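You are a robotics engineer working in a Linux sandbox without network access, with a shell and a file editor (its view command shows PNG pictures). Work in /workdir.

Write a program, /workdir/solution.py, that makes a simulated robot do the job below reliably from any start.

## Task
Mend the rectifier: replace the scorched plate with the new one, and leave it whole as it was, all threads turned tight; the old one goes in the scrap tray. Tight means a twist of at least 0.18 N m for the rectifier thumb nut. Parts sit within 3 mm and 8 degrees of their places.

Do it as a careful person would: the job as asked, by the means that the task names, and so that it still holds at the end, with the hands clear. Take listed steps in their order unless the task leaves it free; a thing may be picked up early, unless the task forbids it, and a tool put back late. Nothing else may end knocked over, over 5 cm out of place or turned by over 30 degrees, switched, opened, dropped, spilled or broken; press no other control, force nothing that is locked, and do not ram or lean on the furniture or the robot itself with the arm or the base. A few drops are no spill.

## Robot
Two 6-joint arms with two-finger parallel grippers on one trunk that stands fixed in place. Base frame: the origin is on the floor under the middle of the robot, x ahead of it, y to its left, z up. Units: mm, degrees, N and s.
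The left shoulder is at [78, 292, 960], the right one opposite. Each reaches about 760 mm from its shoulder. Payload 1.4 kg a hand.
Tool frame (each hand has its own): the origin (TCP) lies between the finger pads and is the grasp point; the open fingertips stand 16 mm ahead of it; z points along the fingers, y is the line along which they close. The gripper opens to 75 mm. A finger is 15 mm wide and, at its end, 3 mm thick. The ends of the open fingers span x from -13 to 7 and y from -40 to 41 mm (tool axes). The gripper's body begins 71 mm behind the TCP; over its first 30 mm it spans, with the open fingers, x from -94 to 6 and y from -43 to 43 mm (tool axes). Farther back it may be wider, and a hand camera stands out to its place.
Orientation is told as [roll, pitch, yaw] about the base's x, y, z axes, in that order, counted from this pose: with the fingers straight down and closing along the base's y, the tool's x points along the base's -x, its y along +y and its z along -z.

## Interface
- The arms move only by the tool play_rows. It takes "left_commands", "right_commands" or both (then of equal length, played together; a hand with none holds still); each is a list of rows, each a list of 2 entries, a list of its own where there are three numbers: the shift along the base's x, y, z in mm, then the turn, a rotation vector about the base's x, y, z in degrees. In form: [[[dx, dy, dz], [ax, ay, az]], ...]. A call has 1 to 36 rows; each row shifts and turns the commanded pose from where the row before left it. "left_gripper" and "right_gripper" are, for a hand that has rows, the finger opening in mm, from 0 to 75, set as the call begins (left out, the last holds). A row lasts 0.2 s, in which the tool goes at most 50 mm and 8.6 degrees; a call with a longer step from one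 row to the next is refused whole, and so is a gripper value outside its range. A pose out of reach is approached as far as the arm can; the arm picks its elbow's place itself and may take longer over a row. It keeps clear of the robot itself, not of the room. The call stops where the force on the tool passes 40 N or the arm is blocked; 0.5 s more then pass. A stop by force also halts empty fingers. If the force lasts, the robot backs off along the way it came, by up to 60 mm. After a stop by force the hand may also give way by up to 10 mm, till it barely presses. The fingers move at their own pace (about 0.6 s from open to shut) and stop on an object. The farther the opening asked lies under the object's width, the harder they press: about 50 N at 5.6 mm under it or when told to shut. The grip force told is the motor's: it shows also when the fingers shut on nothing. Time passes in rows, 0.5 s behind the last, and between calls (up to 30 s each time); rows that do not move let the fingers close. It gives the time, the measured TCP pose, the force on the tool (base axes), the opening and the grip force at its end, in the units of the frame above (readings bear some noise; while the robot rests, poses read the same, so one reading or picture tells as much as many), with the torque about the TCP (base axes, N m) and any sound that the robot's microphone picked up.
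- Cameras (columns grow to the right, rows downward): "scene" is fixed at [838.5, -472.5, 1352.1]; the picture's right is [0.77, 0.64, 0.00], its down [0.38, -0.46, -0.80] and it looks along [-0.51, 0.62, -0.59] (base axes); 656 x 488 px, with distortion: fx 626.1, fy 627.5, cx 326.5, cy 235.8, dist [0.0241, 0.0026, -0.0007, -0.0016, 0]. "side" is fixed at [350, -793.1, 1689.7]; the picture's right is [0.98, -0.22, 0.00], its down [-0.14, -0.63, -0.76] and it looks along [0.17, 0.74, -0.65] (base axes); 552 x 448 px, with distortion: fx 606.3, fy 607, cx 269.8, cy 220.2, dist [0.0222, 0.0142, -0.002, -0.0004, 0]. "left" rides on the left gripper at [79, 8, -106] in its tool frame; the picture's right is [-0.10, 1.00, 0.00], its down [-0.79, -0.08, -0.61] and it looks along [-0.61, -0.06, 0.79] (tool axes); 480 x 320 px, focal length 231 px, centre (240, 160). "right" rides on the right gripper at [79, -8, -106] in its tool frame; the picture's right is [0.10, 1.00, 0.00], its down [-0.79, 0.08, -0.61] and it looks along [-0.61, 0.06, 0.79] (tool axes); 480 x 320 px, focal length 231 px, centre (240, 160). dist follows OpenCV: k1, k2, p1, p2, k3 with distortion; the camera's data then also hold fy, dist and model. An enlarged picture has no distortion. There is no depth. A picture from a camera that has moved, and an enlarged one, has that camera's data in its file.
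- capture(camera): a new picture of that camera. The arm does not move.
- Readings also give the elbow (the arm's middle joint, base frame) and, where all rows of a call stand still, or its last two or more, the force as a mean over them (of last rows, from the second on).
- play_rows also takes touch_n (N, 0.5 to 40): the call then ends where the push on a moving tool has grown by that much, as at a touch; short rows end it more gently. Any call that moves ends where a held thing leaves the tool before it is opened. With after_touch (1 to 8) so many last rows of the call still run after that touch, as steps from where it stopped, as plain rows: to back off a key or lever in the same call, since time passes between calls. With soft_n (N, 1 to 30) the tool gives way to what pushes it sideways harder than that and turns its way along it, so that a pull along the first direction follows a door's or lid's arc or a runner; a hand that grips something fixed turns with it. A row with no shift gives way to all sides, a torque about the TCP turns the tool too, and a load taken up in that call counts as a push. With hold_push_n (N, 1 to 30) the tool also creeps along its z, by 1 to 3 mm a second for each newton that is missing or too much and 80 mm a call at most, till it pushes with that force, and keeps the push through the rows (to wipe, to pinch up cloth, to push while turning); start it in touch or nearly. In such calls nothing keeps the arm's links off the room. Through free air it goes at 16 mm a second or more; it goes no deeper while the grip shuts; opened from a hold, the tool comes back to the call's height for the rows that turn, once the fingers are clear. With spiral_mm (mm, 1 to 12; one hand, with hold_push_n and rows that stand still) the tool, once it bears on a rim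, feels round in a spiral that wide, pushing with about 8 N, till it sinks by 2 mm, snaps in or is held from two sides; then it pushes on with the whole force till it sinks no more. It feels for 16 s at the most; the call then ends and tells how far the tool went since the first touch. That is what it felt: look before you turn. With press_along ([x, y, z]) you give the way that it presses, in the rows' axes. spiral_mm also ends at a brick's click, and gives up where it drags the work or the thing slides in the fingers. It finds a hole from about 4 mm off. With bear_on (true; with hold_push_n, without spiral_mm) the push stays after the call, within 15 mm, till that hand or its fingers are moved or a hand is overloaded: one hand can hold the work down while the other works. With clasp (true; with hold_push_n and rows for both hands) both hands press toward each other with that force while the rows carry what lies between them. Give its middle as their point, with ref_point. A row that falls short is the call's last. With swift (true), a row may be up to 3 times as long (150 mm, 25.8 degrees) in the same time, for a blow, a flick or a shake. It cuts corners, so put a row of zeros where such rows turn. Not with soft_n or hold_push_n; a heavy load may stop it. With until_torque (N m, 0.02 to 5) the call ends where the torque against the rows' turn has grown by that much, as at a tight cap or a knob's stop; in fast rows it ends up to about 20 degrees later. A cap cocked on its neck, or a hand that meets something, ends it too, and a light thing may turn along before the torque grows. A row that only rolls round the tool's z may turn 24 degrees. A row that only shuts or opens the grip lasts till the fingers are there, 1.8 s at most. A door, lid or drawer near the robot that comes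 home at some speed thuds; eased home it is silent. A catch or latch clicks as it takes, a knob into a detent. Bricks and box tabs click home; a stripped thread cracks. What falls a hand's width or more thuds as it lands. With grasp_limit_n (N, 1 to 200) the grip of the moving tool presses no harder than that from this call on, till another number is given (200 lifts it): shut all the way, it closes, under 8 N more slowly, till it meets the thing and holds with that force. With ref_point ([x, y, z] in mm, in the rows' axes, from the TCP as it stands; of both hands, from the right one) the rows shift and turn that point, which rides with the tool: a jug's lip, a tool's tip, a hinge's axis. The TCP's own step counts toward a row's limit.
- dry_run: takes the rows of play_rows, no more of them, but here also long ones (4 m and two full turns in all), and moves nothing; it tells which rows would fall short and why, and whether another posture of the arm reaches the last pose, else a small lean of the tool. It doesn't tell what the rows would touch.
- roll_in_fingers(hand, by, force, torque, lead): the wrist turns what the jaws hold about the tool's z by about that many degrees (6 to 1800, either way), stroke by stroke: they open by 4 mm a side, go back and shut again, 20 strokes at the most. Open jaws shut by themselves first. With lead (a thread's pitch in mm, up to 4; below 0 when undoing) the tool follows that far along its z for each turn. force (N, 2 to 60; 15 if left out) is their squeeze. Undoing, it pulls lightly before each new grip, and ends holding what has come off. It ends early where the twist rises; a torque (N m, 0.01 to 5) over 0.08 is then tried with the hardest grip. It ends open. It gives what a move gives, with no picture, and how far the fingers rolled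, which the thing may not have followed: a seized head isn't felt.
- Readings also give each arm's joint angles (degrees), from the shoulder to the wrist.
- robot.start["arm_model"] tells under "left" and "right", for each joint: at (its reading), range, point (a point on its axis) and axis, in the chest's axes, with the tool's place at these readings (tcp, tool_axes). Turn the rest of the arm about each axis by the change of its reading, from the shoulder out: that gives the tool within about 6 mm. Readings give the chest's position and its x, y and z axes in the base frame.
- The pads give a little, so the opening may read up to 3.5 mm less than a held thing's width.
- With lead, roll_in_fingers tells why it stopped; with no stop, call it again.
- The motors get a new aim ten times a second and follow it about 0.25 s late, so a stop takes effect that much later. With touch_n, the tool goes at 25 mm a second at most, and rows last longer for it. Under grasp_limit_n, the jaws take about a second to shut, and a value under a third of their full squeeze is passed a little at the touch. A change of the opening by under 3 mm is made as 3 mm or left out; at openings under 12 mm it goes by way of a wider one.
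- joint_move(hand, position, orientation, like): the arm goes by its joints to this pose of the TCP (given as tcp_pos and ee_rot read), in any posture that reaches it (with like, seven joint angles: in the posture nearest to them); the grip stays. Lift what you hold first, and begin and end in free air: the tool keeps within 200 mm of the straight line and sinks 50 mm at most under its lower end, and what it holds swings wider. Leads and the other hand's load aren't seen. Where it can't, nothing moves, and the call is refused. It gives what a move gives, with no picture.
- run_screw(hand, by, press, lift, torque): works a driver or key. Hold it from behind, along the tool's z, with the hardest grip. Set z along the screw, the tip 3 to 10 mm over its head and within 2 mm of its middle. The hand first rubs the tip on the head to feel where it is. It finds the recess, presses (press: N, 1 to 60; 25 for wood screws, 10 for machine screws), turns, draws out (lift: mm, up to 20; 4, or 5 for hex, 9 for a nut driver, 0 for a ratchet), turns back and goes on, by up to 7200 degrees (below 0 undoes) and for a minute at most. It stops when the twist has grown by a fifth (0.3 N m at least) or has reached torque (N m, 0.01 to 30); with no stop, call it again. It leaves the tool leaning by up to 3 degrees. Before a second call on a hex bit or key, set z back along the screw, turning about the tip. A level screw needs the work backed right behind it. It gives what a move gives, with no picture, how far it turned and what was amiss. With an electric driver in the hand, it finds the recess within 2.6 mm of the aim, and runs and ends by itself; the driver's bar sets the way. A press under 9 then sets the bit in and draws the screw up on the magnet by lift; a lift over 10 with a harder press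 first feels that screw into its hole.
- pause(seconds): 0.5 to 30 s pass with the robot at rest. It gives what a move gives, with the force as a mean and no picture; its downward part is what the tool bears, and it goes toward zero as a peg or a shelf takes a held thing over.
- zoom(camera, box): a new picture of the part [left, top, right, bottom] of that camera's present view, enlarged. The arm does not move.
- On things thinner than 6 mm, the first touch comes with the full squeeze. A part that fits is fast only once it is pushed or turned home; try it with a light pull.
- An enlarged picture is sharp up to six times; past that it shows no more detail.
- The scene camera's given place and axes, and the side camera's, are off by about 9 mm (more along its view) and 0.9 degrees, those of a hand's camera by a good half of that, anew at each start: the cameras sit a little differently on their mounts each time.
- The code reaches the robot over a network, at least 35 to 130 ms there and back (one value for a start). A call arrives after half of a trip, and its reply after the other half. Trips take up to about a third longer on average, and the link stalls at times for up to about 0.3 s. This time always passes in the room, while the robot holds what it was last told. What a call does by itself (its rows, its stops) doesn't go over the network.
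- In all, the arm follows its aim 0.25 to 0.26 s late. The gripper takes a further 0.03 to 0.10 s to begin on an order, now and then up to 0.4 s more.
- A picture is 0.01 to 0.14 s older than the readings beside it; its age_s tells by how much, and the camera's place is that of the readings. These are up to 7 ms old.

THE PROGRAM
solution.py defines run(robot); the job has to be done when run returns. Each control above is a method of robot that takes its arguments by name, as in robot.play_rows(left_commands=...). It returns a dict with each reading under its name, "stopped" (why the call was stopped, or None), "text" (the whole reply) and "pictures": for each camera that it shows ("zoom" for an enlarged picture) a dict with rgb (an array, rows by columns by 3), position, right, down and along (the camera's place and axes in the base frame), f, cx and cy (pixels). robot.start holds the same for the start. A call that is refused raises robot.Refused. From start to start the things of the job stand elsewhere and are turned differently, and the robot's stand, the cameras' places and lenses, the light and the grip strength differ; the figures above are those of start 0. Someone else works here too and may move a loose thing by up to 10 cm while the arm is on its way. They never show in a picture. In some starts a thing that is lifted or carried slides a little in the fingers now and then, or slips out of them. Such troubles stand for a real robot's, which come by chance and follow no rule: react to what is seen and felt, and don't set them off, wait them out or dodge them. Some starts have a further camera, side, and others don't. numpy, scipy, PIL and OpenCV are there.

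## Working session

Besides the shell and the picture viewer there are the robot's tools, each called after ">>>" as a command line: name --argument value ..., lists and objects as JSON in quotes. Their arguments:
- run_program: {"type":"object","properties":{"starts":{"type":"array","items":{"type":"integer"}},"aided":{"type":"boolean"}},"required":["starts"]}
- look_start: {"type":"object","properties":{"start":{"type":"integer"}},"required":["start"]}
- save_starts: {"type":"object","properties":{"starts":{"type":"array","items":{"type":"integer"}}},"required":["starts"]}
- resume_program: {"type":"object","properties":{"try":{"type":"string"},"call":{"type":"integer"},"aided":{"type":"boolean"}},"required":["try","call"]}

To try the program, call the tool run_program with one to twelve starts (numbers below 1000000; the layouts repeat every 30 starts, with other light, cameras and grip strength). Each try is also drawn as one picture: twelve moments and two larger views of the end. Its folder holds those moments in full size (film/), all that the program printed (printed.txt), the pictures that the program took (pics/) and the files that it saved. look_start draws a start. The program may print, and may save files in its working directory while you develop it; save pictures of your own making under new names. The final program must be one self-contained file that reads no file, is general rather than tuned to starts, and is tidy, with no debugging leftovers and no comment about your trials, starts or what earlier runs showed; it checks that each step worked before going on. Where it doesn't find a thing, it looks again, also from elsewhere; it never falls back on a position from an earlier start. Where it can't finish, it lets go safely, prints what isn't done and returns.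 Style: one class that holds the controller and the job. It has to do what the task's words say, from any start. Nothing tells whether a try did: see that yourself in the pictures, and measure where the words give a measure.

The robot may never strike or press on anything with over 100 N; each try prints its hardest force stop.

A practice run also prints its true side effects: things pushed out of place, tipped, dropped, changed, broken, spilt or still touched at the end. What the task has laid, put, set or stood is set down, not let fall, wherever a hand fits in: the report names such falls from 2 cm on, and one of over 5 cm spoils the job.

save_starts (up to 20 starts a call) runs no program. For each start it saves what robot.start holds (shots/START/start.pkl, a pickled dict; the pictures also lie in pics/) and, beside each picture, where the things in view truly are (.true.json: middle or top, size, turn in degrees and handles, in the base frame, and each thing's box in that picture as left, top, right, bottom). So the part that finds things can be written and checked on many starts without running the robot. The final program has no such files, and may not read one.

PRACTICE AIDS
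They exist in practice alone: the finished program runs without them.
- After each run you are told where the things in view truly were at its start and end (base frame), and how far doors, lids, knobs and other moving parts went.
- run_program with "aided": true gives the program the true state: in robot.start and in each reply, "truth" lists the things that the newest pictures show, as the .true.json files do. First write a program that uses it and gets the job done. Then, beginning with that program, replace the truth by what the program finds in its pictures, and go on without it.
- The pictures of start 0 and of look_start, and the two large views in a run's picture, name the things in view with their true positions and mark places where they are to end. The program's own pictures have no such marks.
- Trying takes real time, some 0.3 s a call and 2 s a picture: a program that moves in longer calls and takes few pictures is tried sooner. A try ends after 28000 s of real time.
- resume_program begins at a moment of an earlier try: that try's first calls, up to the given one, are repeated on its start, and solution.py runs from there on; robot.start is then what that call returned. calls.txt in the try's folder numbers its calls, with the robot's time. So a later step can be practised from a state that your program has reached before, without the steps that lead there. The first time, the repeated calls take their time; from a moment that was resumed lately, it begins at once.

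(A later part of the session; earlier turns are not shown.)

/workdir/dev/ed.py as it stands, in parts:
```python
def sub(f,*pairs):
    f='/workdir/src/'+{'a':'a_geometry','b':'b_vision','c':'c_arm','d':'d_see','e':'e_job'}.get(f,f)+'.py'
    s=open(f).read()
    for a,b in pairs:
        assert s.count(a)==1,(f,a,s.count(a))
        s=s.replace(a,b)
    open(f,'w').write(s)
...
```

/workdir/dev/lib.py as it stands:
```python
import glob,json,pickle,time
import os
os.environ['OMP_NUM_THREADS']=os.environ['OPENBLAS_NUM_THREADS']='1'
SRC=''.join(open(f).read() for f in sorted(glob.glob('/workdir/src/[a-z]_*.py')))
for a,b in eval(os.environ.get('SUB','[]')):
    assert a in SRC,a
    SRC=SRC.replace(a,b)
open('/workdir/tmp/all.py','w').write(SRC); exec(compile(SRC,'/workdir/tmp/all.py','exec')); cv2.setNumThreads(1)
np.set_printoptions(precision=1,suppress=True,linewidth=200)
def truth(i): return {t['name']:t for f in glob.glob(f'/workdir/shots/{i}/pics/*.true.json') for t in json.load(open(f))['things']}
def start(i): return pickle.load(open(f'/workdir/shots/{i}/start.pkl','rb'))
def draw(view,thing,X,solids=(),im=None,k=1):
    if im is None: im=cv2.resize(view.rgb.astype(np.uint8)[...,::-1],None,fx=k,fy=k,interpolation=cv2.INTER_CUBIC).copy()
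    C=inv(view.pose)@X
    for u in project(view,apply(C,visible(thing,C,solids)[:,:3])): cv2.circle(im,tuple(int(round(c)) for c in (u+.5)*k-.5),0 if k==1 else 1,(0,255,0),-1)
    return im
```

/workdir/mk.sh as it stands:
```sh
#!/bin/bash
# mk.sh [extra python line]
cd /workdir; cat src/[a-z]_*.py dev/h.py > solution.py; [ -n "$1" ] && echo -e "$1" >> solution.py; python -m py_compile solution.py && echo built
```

```bash
cd /workdir && cat src/e_job.py
```

```text
    # ---- handling parts

    def holding(self):
        return self.load is not None and -3.7 < self.gap - self.load.width < 1

    def load_height(self):
        if not self.holding():
            raise RuntimeError('the part is not in the fingers')
        return self.above_bench(self.tip() @ self.held)

    def grasp(self, part, X, grip):
        self.fingers(part.shut)
        error = (inv(X @ grip) @ self.tip())[:3, 3]
        self.load, self.held = part, shift(-error[0], 0, -error[2]) @ inv(grip)
        if not self.holding() or abs(error[[0, 2]]).max() > 4.5:
            self.release()
            raise RuntimeError(f'the fingers missed the {part.name}')

    def release(self, gap=None):
        self.fingers(gap or self.load.opening)
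        self.load = None

    def lift_off(self):
        """Draw the load straight up off the stud."""
        yaw = heading(self.tip() @ self.held)
        self.glide(self.stud(STUD_TIP + 11, yaw) @ inv(self.held), pace=6)
        self.load_height()

    def take_off(self, part):
        self.part = part
        if part is self.nut:
            self.unscrew()
        else:
            view = self.over_stack(turn(part.approach) @ part.grip, HOVER - 5, left_gripper=part.opening)
            X = self.see_top_part(view)
            z = self.above_bench(X) if self.hangs(part, X) else part.foot - 0.5
            lie = turn(heading(X) + part.approach) @ part.middle @ roll(part.droop) @ inv(part.middle)
            self.glide(self.stud(z + 14, 0) @ lie @ part.grip, pace=15)
            self.sight_stack()
            X = self.stud(z, 0) @ lie
            self.reach(X @ part.grip, (1.6, 2.0, 1.3))
            self.grasp(part, X, part.grip)
        self.stack.pop()
        part.moved = True
        self.lift_off()

    def way_to_grip(self, part):
        """The part's pose, and a grip and an opening with which the hand gets at it; its usual grip if possible."""
        angles = sorted(range(-180, 180, min(part.period, 180) or 15), key=abs)
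        ways = product((0, 12, -10, -18, -25, 25, 36), ((part.opening, 6), (part.width + 11, 2)), angles)
        for tilt, (gap, margin), angle in sorted(ways, key=lambda way: bool(way[0] or way[2] and part.period)):
            spin = part.middle @ turn(angle) @ inv(part.middle)
            X, grip = (part.place, spin @ part.grip) if part.period else (part.place @ spin, part.grip)
            F = X @ grip @ pitch(tilt)
            if sum(alike(F, failed) for failed in self.tried) > 2 or self.lack(F, margin, -1, [gap], part) > 0:
                continue
            if self.reachable(F) and self.reachable(shift(z=22) @ F):
                self.tried.append(F)
                return X, grip @ pitch(tilt), gap
        self.tried, part.place = [], None
        raise RuntimeError(f'the hand cannot get at the {part.name}')

    def pick_up(self, part):
        """Take a part from the bench; one that can only be had in an awkward grip is first moved to a free spot."""
        for _ in range(8):
            self.part = part
            if part.place is None:
                self.find(part)
            X, grip, gap = self.way_to_grip(part)
            self.travel(shift(z=22) @ X @ grip, left_gripper=gap)
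            if not self.see_near(part):
                part.place = None
                continue
            X = part.place if part.period else level(part.place[:3, 3], heading(X))
            if not self.near(shift(z=22) @ X @ grip, (6, 6, 8)):
                continue
            self.reach(shift(z=5) @ X @ grip, (1.6, 2.0, 2.0))
            self.glide(X @ grip, pace=3)
            self.grasp(part, X, grip)
            part.moved, part.place, self.tried = True, None, []
            if np.allclose(grip, part.grip):
                return
            self.park(part)
        raise RuntimeError(f'the {part.name} does not stay in one place')

    def parking_pose(self, choices):
        """The hand's pose for laying the load on the first free spot, turned like the stack if wrist and stand allow."""
        part, lie = self.load, heading(self.held)
        for (margin, elbow), (spot, room) in choices:
            if room < part.opening / 2 + margin / 3:
                continue
            yaw = self.bearing(spot) + np.clip(wrap(self.yaw - lie - self.bearing(spot)), -95, 95) + lie
            poses = (self.on_bench(spot, yaw - aside) @ inv(self.held @ part.middle) for aside in (0, 12, 24, 36))
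            F = next((F for F in poses if clear_of_stand(shift(-20) @ F)), None)
            if F is not None and self.lack(F, margin, -1, [part.opening]) <= 0 and self.reachable(F, elbow):
                return shift(z=max(1.0, 2 - self.above_bench(F))) @ F
        raise RuntimeError('there is no room on the bench')

    def plan_parking(self):
        """Give the upper half of the stack a spot each: the handiest ones, or else filling the bench from a corner."""
        orders = [self.spots] + [sorted(self.spots, key=lambda spot: apart(spot[0], self.stud() @ shift(x, y)))
                                 for y, x in product((-40, -200), (-300, 300))]
        for margins, spots in product(MARGINS, orders):
            try:
                while len(self.stack) > len(self.whole) // 2:
                    part = self.stack.pop()
                    self.load, self.held = part, inv(part.grip)
                    part.place = self.parking_pose(product([margins], spots)) @ self.held
                    part.berth = [(part.place @ part.middle, np.inf)]
                return
            except RuntimeError:
                continue
            finally:
                self.stack, self.load = list(self.whole), None
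                for part in self.stack:
                    part.place = None

    def park(self, part):
        F = self.parking_pose([*product(MARGINS[-1:], part.berth), *product(MARGINS, self.spots)])
        self.travel(F)
        if self.load_height() > 7:
            self.spots, part.berth = [spot for spot in self.spots if apart(spot[0], F) > 60], []
            raise RuntimeError('something lies in the way')
        X = self.tip() @ self.held
        part.place = part.last = self.on_bench(X, heading(X))
        self.release()
        self.glide(shift(z=22) @ self.tip(), pace=12)
        if not self.see_near(part, 12):
            part.place = None
            raise RuntimeError(f'the {part.name} does not lie where it was put')
        self.part = None

    def lower(self, z, yaw, offset=(0, 0), pace=3.0):
        """Lower the load along the stud; tells whether it got there."""
        self.glide(self.stud(z, yaw) @ shift(*offset) @ inv(self.held), pace)
        return self.load_height() < z + 4

    def put_on(self, part):
        for offset in ((0, 0), (0, 0), (1.5, 0), (-1.5, 0), (0, 1.5), (0, -1.5), (3, 0), (-3, 0)):
            self.over_stack(turn(part.approach) @ inv(self.held), STUD_TIP + 13)
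            self.see_load()
            yaw = self.yaw + part.approach
            self.settle(self.stud(STUD_TIP + 5, yaw) @ shift(*offset) @ inv(self.held), (1.1, 1.1, 3.5))
            if self.lower(STUD_TIP - 8, yaw, offset):
                break
            self.lift_off()
        else:
            raise RuntimeError(f'the {part.name} does not go onto the stud')
        seat = part.foot + THREAD * (part is self.nut)
        for z in np.linspace(STUD_TIP - 8, seat, 2 + int((STUD_TIP - 8 - seat) / 14))[1:]:
            if not any(self.lower(z, yaw, offset, 4) for offset in ((0, 0), (2, 0), (0, 2), (-2, 0), (0, -2), (0, 0))):
                raise RuntimeError(f'the {part.name} sticks on the stud')
        self.stack.append(part)
        self.release()
        self.glide(shift(z=16) @ self.tip(), pace=12)
        self.check_seat(part, self.see_top_part(self.sight_stack()))

    def hangs(self, part, X):
        """Whether a part that is seen at X is caught on the stud above its seat."""
        return self.above_bench(X) > part.foot + THREAD * (part is self.nut) + 4 + part.droop / 3

    def check_seat(self, part, X):
        self.part = None
        if self.hangs(part, X) or abs(heading(X @ turn(-self.yaw))) > 4 + part.droop:
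            self.askew = part
            raise RuntimeError(f'the {part.name} does not sit right')

    def pose_in_tray(self):
        """Where the fingertips can let the plate go: as low, level and central as reach and the rectifier allow."""
        tray, corners = self.tray.place, list(product((-25, 25), (-25, 25), [4]))
        slopes = ((0, 2), (8, 6), (14, 10), (20, 13), (26, 15), (30, 26), (36, 36))
        for (tilt, height), angle in product(slopes, (0, 10, -10, 20, -20, 30, -30, 45, -45, 60)):
            places = [level(apply(tray, (x, y, TRAY_FLOOR + height)), self.bearing(tray) + angle) @ pitch(-tilt)
                      for x, y in product(range(-18, 19, 6), repeat=2)]
            poses = [X @ inv(self.held) for X in places if abs(apply(inv(tray) @ X, corners)[:, :2]).max() < 46]
            poses = [F for F in poses if self.lack(F, 6, 0, [58]) <= 0]
            for cost in (lambda F: apart(F @ self.held, tray), self.distance):
                if poses and self.reachable(shift(z=10) @ min(poses, key=cost), 36):
                    return min(poses, key=cost)
        raise RuntimeError('the scrap tray is out of reach')

    def scrap(self, plate):
        for _ in range(5):
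            before = self.tray.place
            vantage = shift(z=55) @ self.pose_in_tray() @ shift(-25)
            vantage = shift(z=max(0, self.lack(vantage))) @ vantage
            self.travel(vantage)
            if not self.see_near(self.tray, 40):
                self.find(self.tray)
            elif apart(self.tray.place, before) < 20:
                break
        else:
            raise RuntimeError('the scrap tray does not stay in one place')
        self.see_load()
        self.travel(self.pose_in_tray())
        self.load_height()
        X = self.tip() @ self.held
        plate.place = plate.last = self.on_bench(X, heading(X)) @ shift(z=TRAY_FLOOR)
        self.release(58)
        self.travel(vantage)
        if not (self.see_near(plate, 30) and self.in_tray(plate)):
            plate.place = None
            raise RuntimeError('the scorched plate does not show in the tray')
        self.part = None

    def in_tray(self, plate):
        return plate.place is not None and abs(inv(self.tray.place) @ plate.place)[:2, 3].max() < 35

    def bring(self, part, deliver):
        """Take a part from wherever it is and deliver it."""
        if self.on_stud(part):
            self.take_off(part)
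        else:
            self.pick_up(part)
        deliver(part)
        self.troubles = 0

    def let_go(self):
        """Empty the hand: a part that is off the stud is first laid on the bench."""
        if self.holding() and not self.on_stud(self.load):
            if apart(self.tip(), self.stud()) < 25:
                self.lift_off()
            self.park(self.load)
        elif self.load:
            self.load.last = self.tip()
            self.release()

    def recover(self):
        """After a trouble, empty the hand and find out where the part in work has got to."""
        self.let_go()
        part = self.part
        if part is None or part.place is not None:
            return
        self.stack = [other for other in self.stack if other is not part]
        self.travel(self.stud(HOVER) @ turn(part.approach) @ part.grip, left_gripper=part.opening)
        X = self.see_on_stud(self.picture(self.stud(part.foot + 20), 50), part)
        if X is None:
            self.over_stack(part.grip, HOVER)
            X = self.see_on_stud(self.picture(self.stud(part.foot + 20), 50), part)
        if X is None:
            self.find(part)
        else:
            self.stack.append(part)
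            self.check_seat(part, X)

    # ---- the thumb nut

    def nut_arc(self):
        """The least and the greatest yaw at which the hand can grip the nut, with the elbow well bent if possible."""
        yaws = self.bearing(self.stud()) + np.arange(-65, 66, 5)
        for elbow, least in ((44, 90), (37, 70), (30, 40)):
            arc = [yaw for yaw in yaws if self.reachable(self.stud(130, yaw) @ self.nut.grip, elbow)]
            if arc and arc[-1] - arc[0] > least:
                return arc[0], arc[-1]
        raise RuntimeError('the thumb nut is out of reach')

    def nut_height(self):
        return self.above_bench(self.see_top_part(self.sight_stack()))

    def swing(self, z, end):
        """Open the fingers and swing them round the nut to this yaw."""
        start, self.load = heading(self.tip()), None
        yaws = start + wrap(end - start) * eased(2 + int(abs(wrap(end - start)) / 18))
        self.follow([self.stud(z, yaw) @ self.nut.grip for yaw in yaws], wait=3, left_gripper=44, swift=True)

    def stroke(self, start, end, z, press, **options):
        """Shut on the nut and turn it, bearing down by press mm so that the block keeps its place."""
        self.reach(self.stud(z, start) @ self.nut.grip, NUT_ROOM)
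        yaws = start + (end - start) * eased(2 + int(abs(end - start) / 15))
        frames = [self.stud(z - press, yaw) @ self.nut.grip for yaw in (start, *yaws)]
        self.load, self.held = self.nut, inv(self.nut.grip)
        self.follow(frames + [self.stud(z, end) @ self.nut.grip], wait=3, left_gripper=self.nut.shut, swift=True, **options)
        self.load_height()

    def comes_off(self, z, yaw):
        """Pull lightly at the nut, and farther if it gives; tells whether it follows."""
        before = self.load_height()
        for pull, rise in ((9, 1.7), (14, 4)):
            self.glide(self.stud(max(z, before) + pull, yaw) @ self.nut.grip, pace=4)
            if self.load_height() < before + rise:
                self.glide(self.stud(z, yaw) @ self.nut.grip, pace=6)
                return False
        return True

    def unscrew(self):
        """Undo the nut and keep hold of it. One that lies at the thread's mouth would jam, so it is turned in first."""
        self.tight, mouth = False, self.nut.foot + THREAD
        z = self.above_bench(self.see_top_part(self.over_stack(self.nut.grip, HOVER - 8, left_gripper=44)))
        low, high = self.nut_arc()
        self.swing(HOVER - 12, high if z > mouth - 1.5 else low)
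        if z > mouth - 1.5:
            self.stroke(high, low, z, 2.5, until_torque=0.45)
            self.swing(z, low)
        for k in range(90):
            if k % 3 == 0:
                z = self.nut_height()
            self.stroke(low, high, z, PRESS if k == 0 and z < self.nut.foot + 3 else 0)
            z = min(z + (high - low) / 360, mouth + 1)
            if z > mouth - 2 and self.comes_off(z, high):
                return
            self.swing(z, low)
        raise RuntimeError('the thumb nut does not come off')

    def twist_on_nut(self):
        lever = (self.tip() @ inv(TIP) - self.stud())[:3, 3] / 1000
        return self.reply['left_wrist_torque'][2] + np.cross(lever, self.reply['left_contact_force'])[2]

    def tighten(self, z, yaw, end, twists):
        """Turn on step by step, gently and bearing down once the nut resists; tells whether it is well past tight."""
        self.reach(self.stud(z, yaw) @ self.nut.grip, NUT_ROOM)
        self.fingers(self.nut.shut)
        self.load, self.held, tight = self.nut, inv(self.nut.grip), False
        while yaw > end + 3 and not tight:
            step, press = (6, PRESS) if twists[-1] > 0.095 or max(twists[-3:]) > 0.125 else (16, 5)
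            frames = [self.stud(z - press, angle) @ self.nut.grip for angle in (yaw, max(yaw - step, end))]
            self.follow(frames[:1] + leg(*frames))
            yaw -= step
            twists.append(self.twist_on_nut())
            tight = twists[-1] > TWIST or np.sum(np.maximum(np.array(twists[-12:]) - 0.15, 0)) > 0.6
        self.load_height()
        self.glide(self.stud(z, heading(self.tip())) @ self.nut.grip, pace=6)
        return tight

    def screw_on(self):
        self.part, twists = self.nut, [0.0]
        self.over_stack(turn(self.nut.approach) @ self.nut.grip, HOVER - 12, left_gripper=44)
        low, high = self.nut_arc()
        self.swing(HOVER - 16, high)
        for k in range(60):
            if k % 2 == 0:
                z = self.nut_height()
            if z > self.nut.foot + 2.8:
                self.stroke(high, low, z, 2.5, until_torque=0.45)
            elif self.tighten(z, high, low, twists):
                self.release(44)
                self.part, self.tight = None, True
                return
            z = max(z - (high - low) / 360, self.nut.foot)
            self.swing(z, high)
        self.askew = self.nut
        raise RuntimeError('the thumb nut does not get tight')

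    # ---- the job

    def look_round(self, views):
        for angle, back, z in views:
            yaw = self.bearing(self.stud()) + angle
            if self.reachable(self.stud(z, yaw) @ shift(-back)):
                self.over_stack(shift(-back), z, yaw, left_gripper=60)

    def calibrate(self):
        """Find the rectifier, and learn where the camera and the fingertips truly are."""
        self.find_stack()
        self.look_round(((40, 25, 175), (-45, 25, 175), (-20, 20, 170)))
        self.map_bench()
        tried = []
        for spot, room in self.spots:
            F = spot @ shift(-25, 0, 25)
            if room > 50 and all(apart(spot, X) > 25 for X in tried) and self.lack(F) < 0 and self.reachable(F, 40):
                self.travel(F)
                if self.calibrate_fingers():
                    break
                tried.append(spot)
        else:
            raise RuntimeError('the fingertips do not show in the picture')
        self.look_round(((-20, 10, 155), (45, 5, 150), (-45, 5, 150)))
        self.calibrated = True

    def survey_bench(self):
        self.find(self.tray)
        self.find(self.new)
        self.map_bench()
        self.plan_parking()

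    def take_apart(self):
        while self.old is None:
            part = self.part or self.stack[-1]
            if part.shape == 'plate' and not part.tint:
                self.old, self.new.foot, self.whole[len(self.stack) - 1] = part, part.foot, self.new
                part.name = 'scorched plate'
            elif part is self.stack[0]:
                raise RuntimeError('no plate looks scorched')
            else:
                self.bring(part, self.park)

    def scrap_old_plate(self):
        if not self.in_tray(self.old):
            self.bring(self.old, self.scrap)

    def put_together(self):
        while self.on_stud(self.askew):
            self.bring(self.stack[-1], self.park)
        if self.askew:
            self.askew = None
            self.inspect(5)
        for part in self.whole[len(self.stack):]:
            if part is self.nut:
                self.inspect(5)
            self.bring(part, self.put_on)
        if not self.tight:
            self.screw_on()
        if self.above_bench(self.see_top_part(self.inspect(7.5))) > self.nut.foot + 3:
            self.askew = self.nut
            raise RuntimeError('the thumb nut is not down')

    def inspect(self, limit):
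        """Check that plates and lug face the way of the plates that stayed on the stud; returns a picture of the top."""
        top = self.over_stack(self.lug.grip, HOVER)
        view = self.picture(self.stud(80), 58)
        for part in [part for part in self.stack[:-1] if part.period]:
            quality, X, _ = locate(view, part, self.stud(part.foot), 1, (1, 1.5, 0.02), solids=covering(self.stack, part))
            error = wrap(heading(X) - self.yaw, part.period) if quality > 0.55 else 0
            if not part.moved:
                self.yaw += error
            elif abs(error) > limit:
                self.askew = part
                raise RuntimeError(f'the {part.name} has turned on the stud')
        return top

    def withdraw(self):
        self.travel(self.stud(HOVER + 30, self.bearing(self.stud())) @ shift(-130), left_gripper=60)

    def mend(self):
        """Work through the steps; after a trouble, recover and take up the same step again."""
        troubles = (RuntimeError, ValueError, cv2.error, self.robot.Refused)
        steps = [self.clear_right_arm, self.calibrate, self.survey_bench, self.take_apart, self.scrap_old_plate,
                 self.put_together, self.withdraw]
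        for _ in range(14):
            try:
                self.recover()
                while steps:
                    steps[0]()
                    steps.pop(0)
                print('The rectifier is mended.')
                return
            except troubles as trouble:
                print(f'Trouble: {trouble}')
                self.troubles += 1
                if self.troubles > 5:
                    break
        for step in (self.let_go, self.withdraw):
            with suppress(*troubles):
                step()
        print('Not done:', ', '.join(step.__name__.replace('_', ' ') for step in steps))


def run(robot):
    Mender(robot).mend()
```

```bash
cd /workdir && cat dev/h.py && cat dev/ed.py
```

```text
# ===== dev harness =====
import pickle, functools, os, traceback, time
np.set_printoptions(precision=1, suppress=True, linewidth=220)
class Spy:
    def __init__(s,robot): s.r=robot; s.start=robot.start; s.n=0; s.truth=robot.start.get('truth'); s.Refused=robot.Refused; s.clock=0; s.depth=0
    def __getattr__(s,name):
        def call(**k):
            s.n+=1
            if s.clock>CAP: raise KeyError('cap')
            r=getattr(s.r,name)(**k)
            if r.get('truth'): s.truth=r['truth']
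            if 'clock' in r: s.clock=r['clock']
            snd=[l for l in r['text'].split('\n') if 'sound' in l or 'hear' in l]
            if snd or r.get('stopped'): P('!!',name,r.get('stopped'),snd)
            return r
        return call
SPY=None
def P(*a): print(f'{SPY.n:4d} {SPY.clock:6.1f} '+'  '*SPY.depth+' '.join(str(x) for x in a),flush=True)
def fmt(m,a):
    if isinstance(a,SimpleNamespace): return getattr(a,'name','view')
    if isinstance(a,list) and len(a)>4: return '[..]'
    if isinstance(a,np.ndarray) and a.shape==(4,4) and abs(a[:3,3]).max()<60: return f'G{a[:3,3]}y{heading(a):.0f}p{np.degrees(np.arcsin(a[0,2])):.0f}'
    if isinstance(a,np.ndarray) and a.shape==(4,4):
        X=inv(m.stud())@a; return f'S{X[:3,3]}y{heading(X):.0f}'
    if isinstance(a,(float,np.floating)): return f'{a:.1f}'
    if callable(a): return a.__name__
    if isinstance(a,(tuple,list)): return '('+','.join(fmt(m,b) for b in a[:4])+')'
    return str(a)
def state(m):
    r=m.reply
    return f"tip {fmt(m,m.tip())} gap {m.gap} F {r['left_contact_force']} T {r['left_wrist_torque'][2]}"
def trace(name,enter=True,post=False):
    f=getattr(Mender,name)
    @functools.wraps(f)
    def g(m,*a,**k):
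        if name in STEPS: m.step=name
        if name in ('bring','screw_on','take_apart','inspect'): checkpoint(m)
        args=' '.join(fmt(m,x) for x in a)
        if enter: P(name,args); SPY.depth+=1
        try: out=f(m,*a,**k)
        except Exception as e:
            if enter: SPY.depth-=1
            P('XX',name,args,repr(e),state(m))
            if not isinstance(e,RuntimeError): traceback.print_exc(file=__import__('sys').stdout)
            raise
        if enter: SPY.depth-=1
        if post or out is not None: P('<',name,'' if enter else args,'->',fmt(m,out),state(m) if post else '')
        return out
    setattr(Mender,name,g)
def checkpoint(m):
    d={k:v for k,v in m.__dict__.items() if k not in('robot','reply') and not callable(v)}; d['start']={k:v for k,v in SPY.start.items() if k!='pictures'}; d['start']['pictures']={k:{a:b for a,b in v.items() if a!='rgb'} for k,v in SPY.start['pictures'].items()}
    pickle.dump(d,open(f'ck{SPY.n}.pkl','wb'))
STEPS=['clear_right_arm','calibrate','survey_bench','take_apart','scrap_old_plate','put_together','withdraw']
for n_ in STEPS+['bring','find_stack','find','map_bench','take_off','pick_up','park','put_on','scrap','recover','unscrew','tighten','calibrate_fingers','let_go','screw_on','inspect','look_closely']:
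    if hasattr(Mender,n_): trace(n_)
for n_ in ['grasp','lift_off','lower','stroke','comes_off','settle','release','restate_aim']: trace(n_,False,True)
for n_ in ['see_on_stud','nut_arc','way_to_grip','pose_in_tray']: trace(n_,False)
_sl=Mender.see_load
def see_load(m,*a,**k):
    try: return _sl(m,*a,**k)
    finally: t=twist(m.held@m.load.grip); P('load',t[:3],np.degrees(t[3:]),LAST[0])
Mender.see_load=see_load
_ss=Mender.sight_stack
def sight_stack(m,*a,**k):
    x=m.x[STUD].copy(); v=_ss(m,*a,**k); P('stack',m.x[STUD],'d',m.x[STUD]-x,'fix',m.fix[:3,3],f'yaw {m.yaw:.1f}',m.top_plate().tint,LAST[0]); return v
Mender.sight_stack=sight_stack
_sb=Mender.see_on_bench
def see_on_bench(m,t,*a,**k):
    ok=_sb(m,t,*a,**k); P('bench',t.name,a[1],ok,fmt(m,a[0]),'->',fmt(m,LAST[1]),LAST[0]); return ok
Mender.see_on_bench=see_on_bench
LAST=['',None]
_loc=locate
def locate(view,thing,X,*a,**k):
    q,Y,H=_loc(view,thing,X,*a,**k); LAST[:]=[f'q={q:.2f}',Y]
    if __import__('sys')._getframe(1).f_code.co_name=='inspect': P('insp',thing.name,thing.foot,f'{wrap(heading(Y)-heading(X),thing.period):.1f}',LAST[0])
    return q,Y,H
_tw=Mender.twist_on_nut
def twist_on_nut(m):
    t=_tw(m); P(f'twist {t:.2f} aim {heading(inv(m.stud())@m.tool(m.aim,m.x)@TIP):.1f} is {heading(inv(m.stud())@m.tip()):.1f}',state(m)); return t
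Mender.twist_on_nut=twist_on_nut
_pl=Mender.play
def play(m,cs,**k):
    try: return _pl(m,cs,**k)
    finally:
        with open('plays.txt','a') as f: print(SPY.n,len(cs),m.q.round(1),np.array2string(m.q-m.aim,precision=2),apply(frame(inv(m.stud())[:3,:3]),(m.tool(m.q,m.x)@TIP-m.tool(m.aim,m.x)@TIP)[:3,3]),m.gap,m.reply['left_contact_force'],file=f)
Mender.play=play
_pic=Mender.picture
def picture(m,X,half):
    v=_pic(m,X,half); os.makedirs('v',exist_ok=True)
    pickle.dump(dict(jpg=cv2.imencode('.png',v.rgb.astype(np.uint8))[1],f=v.f,centre=v.centre,pose=v.pose,X=X,half=half,tip=m.tip(),stud=m.stud(),held=m.held,load=m.load and m.load.name,gap=m.gap,q=m.q,truth=SPY.truth,stack=[p.name for p in m.stack]),open(f'v/{SPY.n:04d}.pkl','wb'))
    return v
Mender.picture=picture
def run(robot):
    global SPY
    SPY=Spy(robot)
    try:
        if RESUME:
            d=pickle.load(open('/workdir/runs/'+RESUME[0]+f'/ck{RESUME[1]}.pkl','rb')); SPY.n=RESUME[1]; SPY.start=d.pop('start')
            m=Mender(SPY); m.__dict__.update(d); m.take(robot.start)
            for n in STEPS[:STEPS.index(m.step)]: setattr(m,n,lambda:None)
        else: m=Mender(SPY)
        if 'hook' in globals(): hook(m)
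        m.mend()
    except Exception: traceback.print_exc(file=__import__('sys').stdout)
    P('END'); print('='*1300)
RESUME=None
CAP=1450
def sub(f,*pairs):
    f='/workdir/src/'+{'a':'a_geometry','b':'b_vision','c':'c_arm','d':'d_see','e':'e_job'}.get(f,f)+'.py'
    s=open(f).read()
    for a,b in pairs:
        assert s.count(a)==1,(f,a,s.count(a))
        s=s.replace(a,b)
    open(f,'w').write(s)
def method(f,name,text):
    import re
    f='/workdir/src/'+{'a':'a_geometry','b':'b_vision','c':'c_arm','d':'d_see','e':'e_job'}.get(f,f)+'.py'
    s=open(f).read()
    m=re.search(r'^( *)def '+name+r'\(.*\n(?:\1 +.*\n|\n(?=\1 +))*',s,re.M); assert m,name
    s=s[:m.start()]+text.lstrip('\n')+s[m.end()+(0 if text else 1):]
    open(f,'w').write(s)
```

```bash
cd /workdir && cat tmp/t.py && cat tmp/mv.py && awk 'length>120 {print FILENAME": "FNR": "length}' src/*.py
```

```text
import sys; sys.path.insert(0,'/workdir/dev')
from lib import *
def fake(i,dx=0):
    m=Mender(SimpleNamespace(start=start(i),Refused=KeyError)); T=truth(i); c=T["scorched plate"]["centre"]; m.x[STUD]=[c[0],c[1],740]; m.yaw=-45.
    m.tray.place=level([*T['scrap']['top'][:2],740],T['scrap']['yaw']); m.new.place=level([*T['new plate']['centre'][:2],756],-45); m.x[STUD][0]+=dx; m.tray.place[0,3]+=dx; m.new.place[0,3]+=dx; m.rest=shift(z=-16)@m.new.place; m.rows=0; m.minj4=99; m.nv=0
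    def play(cs,**k):
        m.q=m.command=cs[-1]; m.rows+=len(cs); m.minj4=min(m.minj4,min(c[2] for c in cs))
        if 'left_gripper' in k: m.gap=k['left_gripper']
    m.play=play; m.picture=lambda X,h: None; m.sight_stack=lambda *a: None; m.see_on_stud=lambda *a: None
    m.see_on_bench=lambda *a,**k: True; m.see_load=lambda: 0; m.holding=lambda: m.load is not None
    return m
def bb(view,X):
    g=np.arange(-280,281,2.); grid=np.stack(np.meshgrid(g,g),-1); bare=grid[...,1]>-185; m.nv+=1
    for Y,h in ((m.rest,(40,36)),(m.tray.place,(65,60)),(m.stud(),(60,46))):
        P=apply(inv(Y)@X,np.dstack([grid,0*g[:,None]+0*g])); bare&=~((abs(P[...,0])<h[0])&(abs(P[...,1])<h[1]))
    return grid,bare
import lib; lib.bare_bench=bb
if __name__=='__main__':
  for i in eval(sys.argv[1]):
    m=fake(i,float(sys.argv[2]) if len(sys.argv)>2 else 0); t0=time.time(); out=f'{i:2d} '
    try:
        m.travel(m.stud(155)); m.map_bench(); m.plan_parking(); out+=f'v{m.nv} n{len(m.spots)} '
        X=next(s for s,r in m.spots if r>50 and m.lack(s@shift(-25,0,25))<0 and m.reachable(s@shift(-25,0,25),40)); out+=str((inv(m.stud())@X)[:2,3].round().astype(int))+' | '; parked=[]
        for _ in range(6):
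            p=m.stack.pop(); m.load=p; m.held=inv(p.grip); m.travel(m.stud(150)@turn(p.approach)@p.grip); m.park(p); out+=str((inv(m.stud())@p.place@p.middle)[:2,3].round().astype(int)); parked.append(p)
        p=m.stack.pop(); m.load=p; m.held=inv(p.grip); m.travel(m.stud(150)@p.grip); m.minj4=99
        F=m.pose_in_tray(); out+=' tray tilt %.0f z %.0f'%(np.degrees(np.arccos(F[2,2])),F[2,3]-744); m.scrap(p); out+=' j4 %.0f |'%m.minj4
        for p in [m.new]+parked[::-1]:
            X,g,gap=m.way_to_grip(p); out+=' %d%s'%(round(heading(X)+45),'' if np.allclose(g,p.grip) and gap==p.opening else '!'); p.place=None
        a=m.nut_arc(); out+=' arc %.0f'%(a[1]-a[0]); m.withdraw()
    except RuntimeError as e: out+=' !! '+str(e)
    print(out,'%.0fs'%(time.time()-t0),flush=True)
"""parts moved by up to 100 mm: can they be had and re-parked?"""
import sys; sys.path.insert(0,'/workdir/dev'); sys.path.insert(0,'/workdir/tmp')
import t; from t import *
rng=np.random.default_rng(int(sys.argv[2])); tot=bad=odd=0
for i in eval(sys.argv[1]):
    m=t.m=fake(i); m.travel(m.stud(155)); m.map_bench(); m.plan_parking(); parked=[]
    for _ in range(6):
        p=m.stack.pop(); m.load=p; m.held=inv(p.grip); m.travel(m.stud(150)@turn(p.approach)@p.grip); m.park(p); parked.append(p)
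    m.stack.pop()
    for p in [m.new]+parked[::-1]:
        home=p.place
        for k in range(4):
            a=rng.uniform(0,6.28); X=m.on_bench(shift(*(rng.uniform(60,100)*np.array([np.cos(a),np.sin(a)])))@home,heading(home)); s=(inv(m.stud())@X)[:2,3]
            if s[1]<-175 or s[1]>60: continue
            if any(np.all(abs((inv(Y)@X@p.middle)[:2,3])<np.add(h,p.half+8)) for Y,h,_ in m.obstacles(p)+[(m.tray.place,(55,55),0)]): continue
            p.place=X; m.tried=[]; m.load=None; tot+=1
            try:
                Y,g,gap=m.way_to_grip(p); m.travel(shift(z=22)@Y@g)
                if not np.allclose(g,p.grip):
                    odd+=1; m.load=p; m.held=inv(g); p.place=None; m.park(p); m.tried=[]; Y,g,gap=m.way_to_grip(p)
                    if not np.allclose(g,p.grip): print(i,p.name,s.round(),'still odd')
            except RuntimeError as e: bad+=1; print(i,p.name,s.round(),X[:2,3].round(),round(m.distance(X)),e,flush=True)
        p.place=None; m.stack.append(p)
print(tot,odd,bad)
src/b_vision.py: 11: 124
src/b_vision.py: 20: 122
src/c_arm.py: 215: 125
src/c_arm.py: 226: 123
src/e_job.py: 88: 121
src/e_job.py: 273: 124
src/e_job.py: 408: 121
src/e_job.py: 412: 122
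```

```bash
cd /workdir && python - <<'E'
import sys; sys.path.insert(0,'/workdir/dev')
from ed import *
sub('e',("((44, 90), (37, 70), (30, 40)):","((44, 90), (37, 70), (30, 40), (25, 20)):"))
E
(python tmp/t.py '[12,21,8,0]' 20 &  python tmp/mv.py 'range(0,30,2)' 5; wait) 2>&1 | tail -60
```

```text
0 spacer [86.  1.] [609.  78.] 593 the hand cannot get at the spacer
12 v3 n724 [-88 -88] | [-96 -88][ -56 -104][-136  -80][ -16 -104][-192  -88][ -96 -144] tray tilt 26 z 15 j4 25 | 0 0 0 0 0 0 0 arc 50 6s
21 v3 n700 [-80 -96] | [ -72 -104][-112  -88][ -32 -104][-152  -96][  24 -112][-112 -144] tray tilt 20 z 13 j4 25 | 0 0 0 0 0 0 0 arc 50 5s
8 spacer [ 68. -23.] [580.  74.] 567 the hand cannot get at the spacer
 8 v3 n950 [-80 -96] | [ -48 -104][-96 -96][  -8 -104][-136  -96][  48 -104][ -72 -152] tray tilt 30 z 26 j4 27 | 0 0 0 0 0 0 0 arc 80 7s
 0 v3 n741 [-88 -88] | [ -48 -104][-96 -96][  -8 -104][-136  -96][  48 -104][ -72 -152] tray tilt 20 z 13 j4 28 | 0 0 0 0 0 0 0 arc 80 5s
14 plate [-209. -117.] [211. 169.] 200 the hand cannot get at the plate
16 pressure ring [-179. -126.] [192. 105.] 235 the hand cannot get at the pressure ring
24 new plate [-232.    6.] [282. 272.] 224 there is no room on the bench
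24 plate [-209. -142.] [194. 150.] 201 the hand cannot get at the plate
181 29 6
```

```bash
cd /workdir && ./mk.sh && mkdir -p tmp/src_v5 && cp src/*.py tmp/src_v5/
```

```text
built
```

>>> run_program --starts '[136,137,147,120,128,132,141,122,124,143,145,149]' --aided true

```text
start 136: the program ran to its end; ended at 964 s after 463 calls; force stops 0; side effects: none; picture: runs/032_start136/film.png
truly, at the start (base frame, mm): black lug middle [397.0, 58.0, 776.0], turned -45.0 degrees; rectifier plate middle [407.0, 67.0, 784.0], turned -45.0 degrees; plate spacer middle [407.0, 67.0, 792.0], turned -45.0 degrees; rectifier plate middle [407.0, 67.0, 800.0], turned -45.0 degrees; plate spacer middle [407.0, 67.0, 808.0], turned -45.0 degrees; new plate middle [297.0, 170.0, 760.0], turned -45.0 degrees; plate spacer middle [407.0, 67.0, 824.0], turned -45.0 degrees; rectifier plate middle [407.0, 67.0, 832.0], turned -45.0 degrees; red lug middle [397.0, 58.0, 840.0], turned -45.0 degrees; stack insulator middle [407.0, 67.0, 848.0], turned -45.0 degrees; pressure ring middle [407.0, 67.0, 856.0], turned -45.0 degrees; rectifier thumb nut middle [407.0, 67.0, 867.0], turned -45.0 degrees; scorched plate middle [407.0, 67.0, 816.0], turned -45.0 degrees; scrap top [474.0, -119.0, 744.0], turned -29.0 degrees; vacuum tube middle [406.0, 244.0, 789.0], turned -45.0 degrees; vacuum tube middle [371.0, 279.0, 787.0], turned -45.0 degrees
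truly, at the end (base frame, mm): black lug middle [397.0, 58.0, 776.0], turned -45.0 degrees; rectifier plate middle [407.0, 67.0, 784.0], turned -45.0 degrees; plate spacer middle [407.0, 67.0, 792.0], turned -45.0 degrees; rectifier plate middle [407.0, 67.0, 800.0], turned -45.0 degrees; plate spacer middle [407.0, 67.0, 808.0], turned -45.0 degrees; new plate middle [406.0, 67.0, 816.0], turned -45.0 degrees; plate spacer middle [407.0, 67.0, 824.0], turned -37.0 degrees; rectifier plate middle [406.0, 67.0, 832.0], turned -46.0 degrees; red lug middle [397.0, 58.0, 840.0], turned -47.0 degrees; stack insulator middle [406.0, 67.0, 848.0], turned -44.0 degrees; pressure ring middle [406.0, 68.0, 856.0], turned -38.0 degrees; rectifier thumb nut middle [406.0, 67.0, 867.0], turned -89.0 degrees; scorched plate middle [460.0, -104.0, 748.0], turned -27.0 degrees; scrap top [474.0, -119.0, 744.0], turned -29.0 degrees; plate rest middle [297.0, 170.0, 751.0], turned -45.0 degrees; vacuum tube middle [406.0, 244.0, 789.0], turned -45.0 degrees
[-2.2, 0.8, 1.4] T 0.17
 451  940.0       twist 0.30 aim -54.4 is -52.1 tip S[ -2.7   3.2 124.1]y-52 gap 24.2 F [-1.9, 0.2, 1.9] T 0.29
 452  941.4     < tighten  -> False 
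 453  945.1     tighten 120 30.8 -99.2 [..]
 455  948.5       twist 0.23 aim 69.6 is 71.4 tip S[ -0.9  -3.6 125.6]y71 gap 24.4 F [-0.5, -0.8, 5.8] T 0.23
 456  950.2       twist 0.33 aim 63.6 is 65.8 tip S[ -1.2  -3.4 125.5]y66 gap 24.2 F [-0.4, -0.7, 4.2] T 0.33
 457  952.0       twist 0.31 aim 57.6 is 60.2 tip S[ -2.   -2.9 125. ]y60 gap 24.1 F [-1.7, 0.6, 2.4] T 0.31
 458  953.5     < tighten  -> True 
 459  954.5     < release 44 -> None tip S[ -2.1  -3.  126. ]y60 gap 44.1 F [0.4, 0.2, 0.1] T 0.02
 459  954.5   inspect 7.5
 461  958.8     stack [398.7  67.7 739.5] d [ 0.6  1.  -0.1] fix [-0.2 -0.5 -0.3] yaw -44.9 (-1, 0, 1) q=0.91
 462  958.8     insp plate 40 -0.5 q=0.80
 462  958.8     insp plate 56 0.1 q=0.87
 462  958.8     insp new plate 72 0.1 q=0.83
 462  958.8     insp plate 88 -0.5 q=0.90
 462  958.8     insp red lug 96 -0.5 q=0.86
 462  958.8   < inspect  -> view 
 462  958.8   < see_on_stud view thumb nut -> S[  0.    0.  120.4]y-0 
 462  958.8 withdraw 
The rectifier is mended.
 463  963.8 END
====================================================================================================================================================================================================================================================================================================================================================================================================================================================================================================================================================================================================================================================================================================================================================================================================================================================================================================================================================================================================================================================================================================================================================================================================================================================================================================================================================

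start 137: the program ran to its end; ended at 971 s after 462 calls; force stops 0; side effects: none; picture: runs/032_start137/film.png
truly, at the start (base frame, mm): black lug middle [397.0, 58.0, 776.0], turned -45.0 degrees; rectifier plate middle [407.0, 67.0, 784.0], turned -45.0 degrees; rectifier plate middle [407.0, 67.0, 800.0], turned -45.0 degrees; new plate middle [297.0, 170.0, 760.0], turned -45.0 degrees; rectifier plate middle [407.0, 67.0, 832.0], turned -45.0 degrees; red lug middle [397.0, 58.0, 840.0], turned -45.0 degrees; stack insulator middle [407.0, 67.0, 848.0], turned -45.0 degrees; pressure ring middle [407.0, 67.0, 856.0], turned -45.0 degrees; rectifier thumb nut middle [407.0, 67.0, 867.0], turned -45.0 degrees; scorched plate middle [407.0, 67.0, 816.0], turned -45.0 degrees; scrap top [468.0, -73.0, 744.0], turned -65.0 degrees; plate rest middle [297.0, 170.0, 751.0], turned -45.0 degrees; vacuum tube middle [407.0, 244.0, 789.0], turned -45.0 degrees; vacuum tube middle [371.0, 279.0, 787.0], turned -45.0 degrees; vacuum tube middle [442.0, 209.0, 785.0], turned -45.0 degrees; vacuum tube middle [336.0, 315.0, 785.0], turned -45.0 degrees
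truly, at the end (base frame, mm): black lug middle [397.0, 57.0, 776.0], turned -44.0 degrees; rectifier plate middle [407.0, 67.0, 784.0], turned -44.0 degrees; rectifier plate middle [407.0, 67.0, 800.0], turned -44.0 degrees; new plate middle [406.0, 67.0, 816.0], turned -44.0 degrees; rectifier plate middle [406.0, 67.0, 832.0], turned -45.0 degrees; red lug middle [396.0, 58.0, 840.0], turned -45.0 degrees; stack insulator middle [406.0, 67.0, 848.0], turned -46.0 degrees; pressure ring middle [406.0, 67.0, 856.0], turned -44.0 degrees; rectifier thumb nut middle [406.0, 67.0, 867.0], turned -87.0 degrees; scorched plate middle [469.0, -73.0, 748.0], turned -43.0 degrees; scrap top [468.0, -73.0, 744.0], turned -65.0 degrees; plate rest middle [297.0, 170.0, 751.0], turned -45.0 degrees; vacuum tube middle [407.0, 244.0, 789.0], turned -45.0 degrees; vacuum tube middle [371.0, 279.0, 787.0], turned -45.0 degrees; vacuum tube middle [442.0, 209.0, 785.0], turned -45.0 degrees; rectifier block middle [406.0, 67.0, 809.0], turned -44.0 degrees
truly, parts that move: winder spindle turns from 0 (shut) to 360 (open) degrees: 0 at the start, 0 to 0 on the way, 0 at the end; counter reset key slides from 0 (shut) to 2 (open) mm: -0 at the start, -0 to -0 on the way, -0 at the end; winder crank turns from 0 (shut) to 360 (open) degrees: 0 at the start, 0 to 0 on the way, 0 at the end
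    stack [402.8  63.9 739.9] d [ 0.  -0.1 -0. ] fix [ 0.   0.  -0.2] yaw -44.5 (-1, 0, 1) q=0.93
 452  951.1     < see_on_stud view thumb nut -> S[  0.   0. 120.]y-0 
 452  951.1     tighten 120.0 30.8 -99.2 [..]
 454  955.2       twist 0.27 aim 69.2 is 73.2 tip S[ -0.3  -2.8 124.7]y73 gap 24.2 F [-1.0, -0.5, 4.2] T 0.27
 455  957.0       twist 0.28 aim 63.2 is 67.3 tip S[ -0.7  -2.7 124.7]y67 gap 24.0 F [-0.4, -1.4, 5.1] T 0.28
 456  958.9       twist 0.43 aim 57.2 is 62.0 tip S[ -1.   -2.1 124.5]y62 gap 24.0 F [-1.8, -0.8, 5.4] T 0.43
 457  960.3     < tighten  -> True 
 458  961.3     < release 44 -> None tip S[ -2.6  -2.6 125.1]y64 gap 44.0 F [-0.1, 0.2, -0.8] T -0.04
 458  961.3   inspect 7.5
 460  965.7     stack [402.8  64.2 739.9] d [ 0.   0.3 -0. ] fix [ 0.  -0.2 -0.4] yaw -44.5 (-1, 0, 1) q=0.90
 461  965.7     insp plate 40 0.6 q=0.88
 461  965.7     insp plate 56 0.1 q=0.85
 461  965.7     insp new plate 72 -0.0 q=0.85
 461  965.7     insp plate 88 -0.8 q=0.90
 461  965.7     insp red lug 96 -1.0 q=0.83
 461  965.7   < inspect  -> view 
 461  965.7   < see_on_stud view thumb nut -> S[  0.    0.  120.5]y0 
 461  965.7 withdraw 
The rectifier is mended.
 462  971.0 END
=================================================================================================================================================================================================================================================================================================================================================================================================================================================================================================================================================================================================================================================================================================================================================================================================================================================================================================================================================================================================================================================================================================================================================================================================================================================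===================================================================================================

start 147: the program ran to its end; ended at 985 s after 467 calls; force stops 0; side effects: none; picture: runs/032_start147/film.png
truly, at the start (base frame, mm): black lug middle [397.0, 58.0, 776.0], turned -45.0 degrees; rectifier plate middle [407.0, 67.0, 784.0], turned -45.0 degrees; plate spacer middle [407.0, 67.0, 792.0], turned -45.0 degrees; rectifier plate middle [407.0, 67.0, 800.0], turned -45.0 degrees; plate spacer middle [407.0, 67.0, 808.0], turned -45.0 degrees; new plate middle [297.0, 170.0, 760.0], turned -45.0 degrees; plate spacer middle [407.0, 67.0, 824.0], turned -45.0 degrees; rectifier plate middle [407.0, 67.0, 832.0], turned -45.0 degrees; red lug middle [397.0, 58.0, 840.0], turned -45.0 degrees; stack insulator middle [407.0, 67.0, 848.0], turned -45.0 degrees; pressure ring middle [407.0, 67.0, 856.0], turned -45.0 degrees; rectifier thumb nut middle [407.0, 67.0, 867.0], turned -45.0 degrees; scorched plate middle [407.0, 67.0, 816.0], turned -45.0 degrees; scrap top [487.0, -102.0, 744.0], turned -49.0 degrees; vacuum tube middle [371.0, 279.0, 787.0], turned -45.0 degrees; vacuum tube middle [407.0, 244.0, 789.0], turned -45.0 degrees
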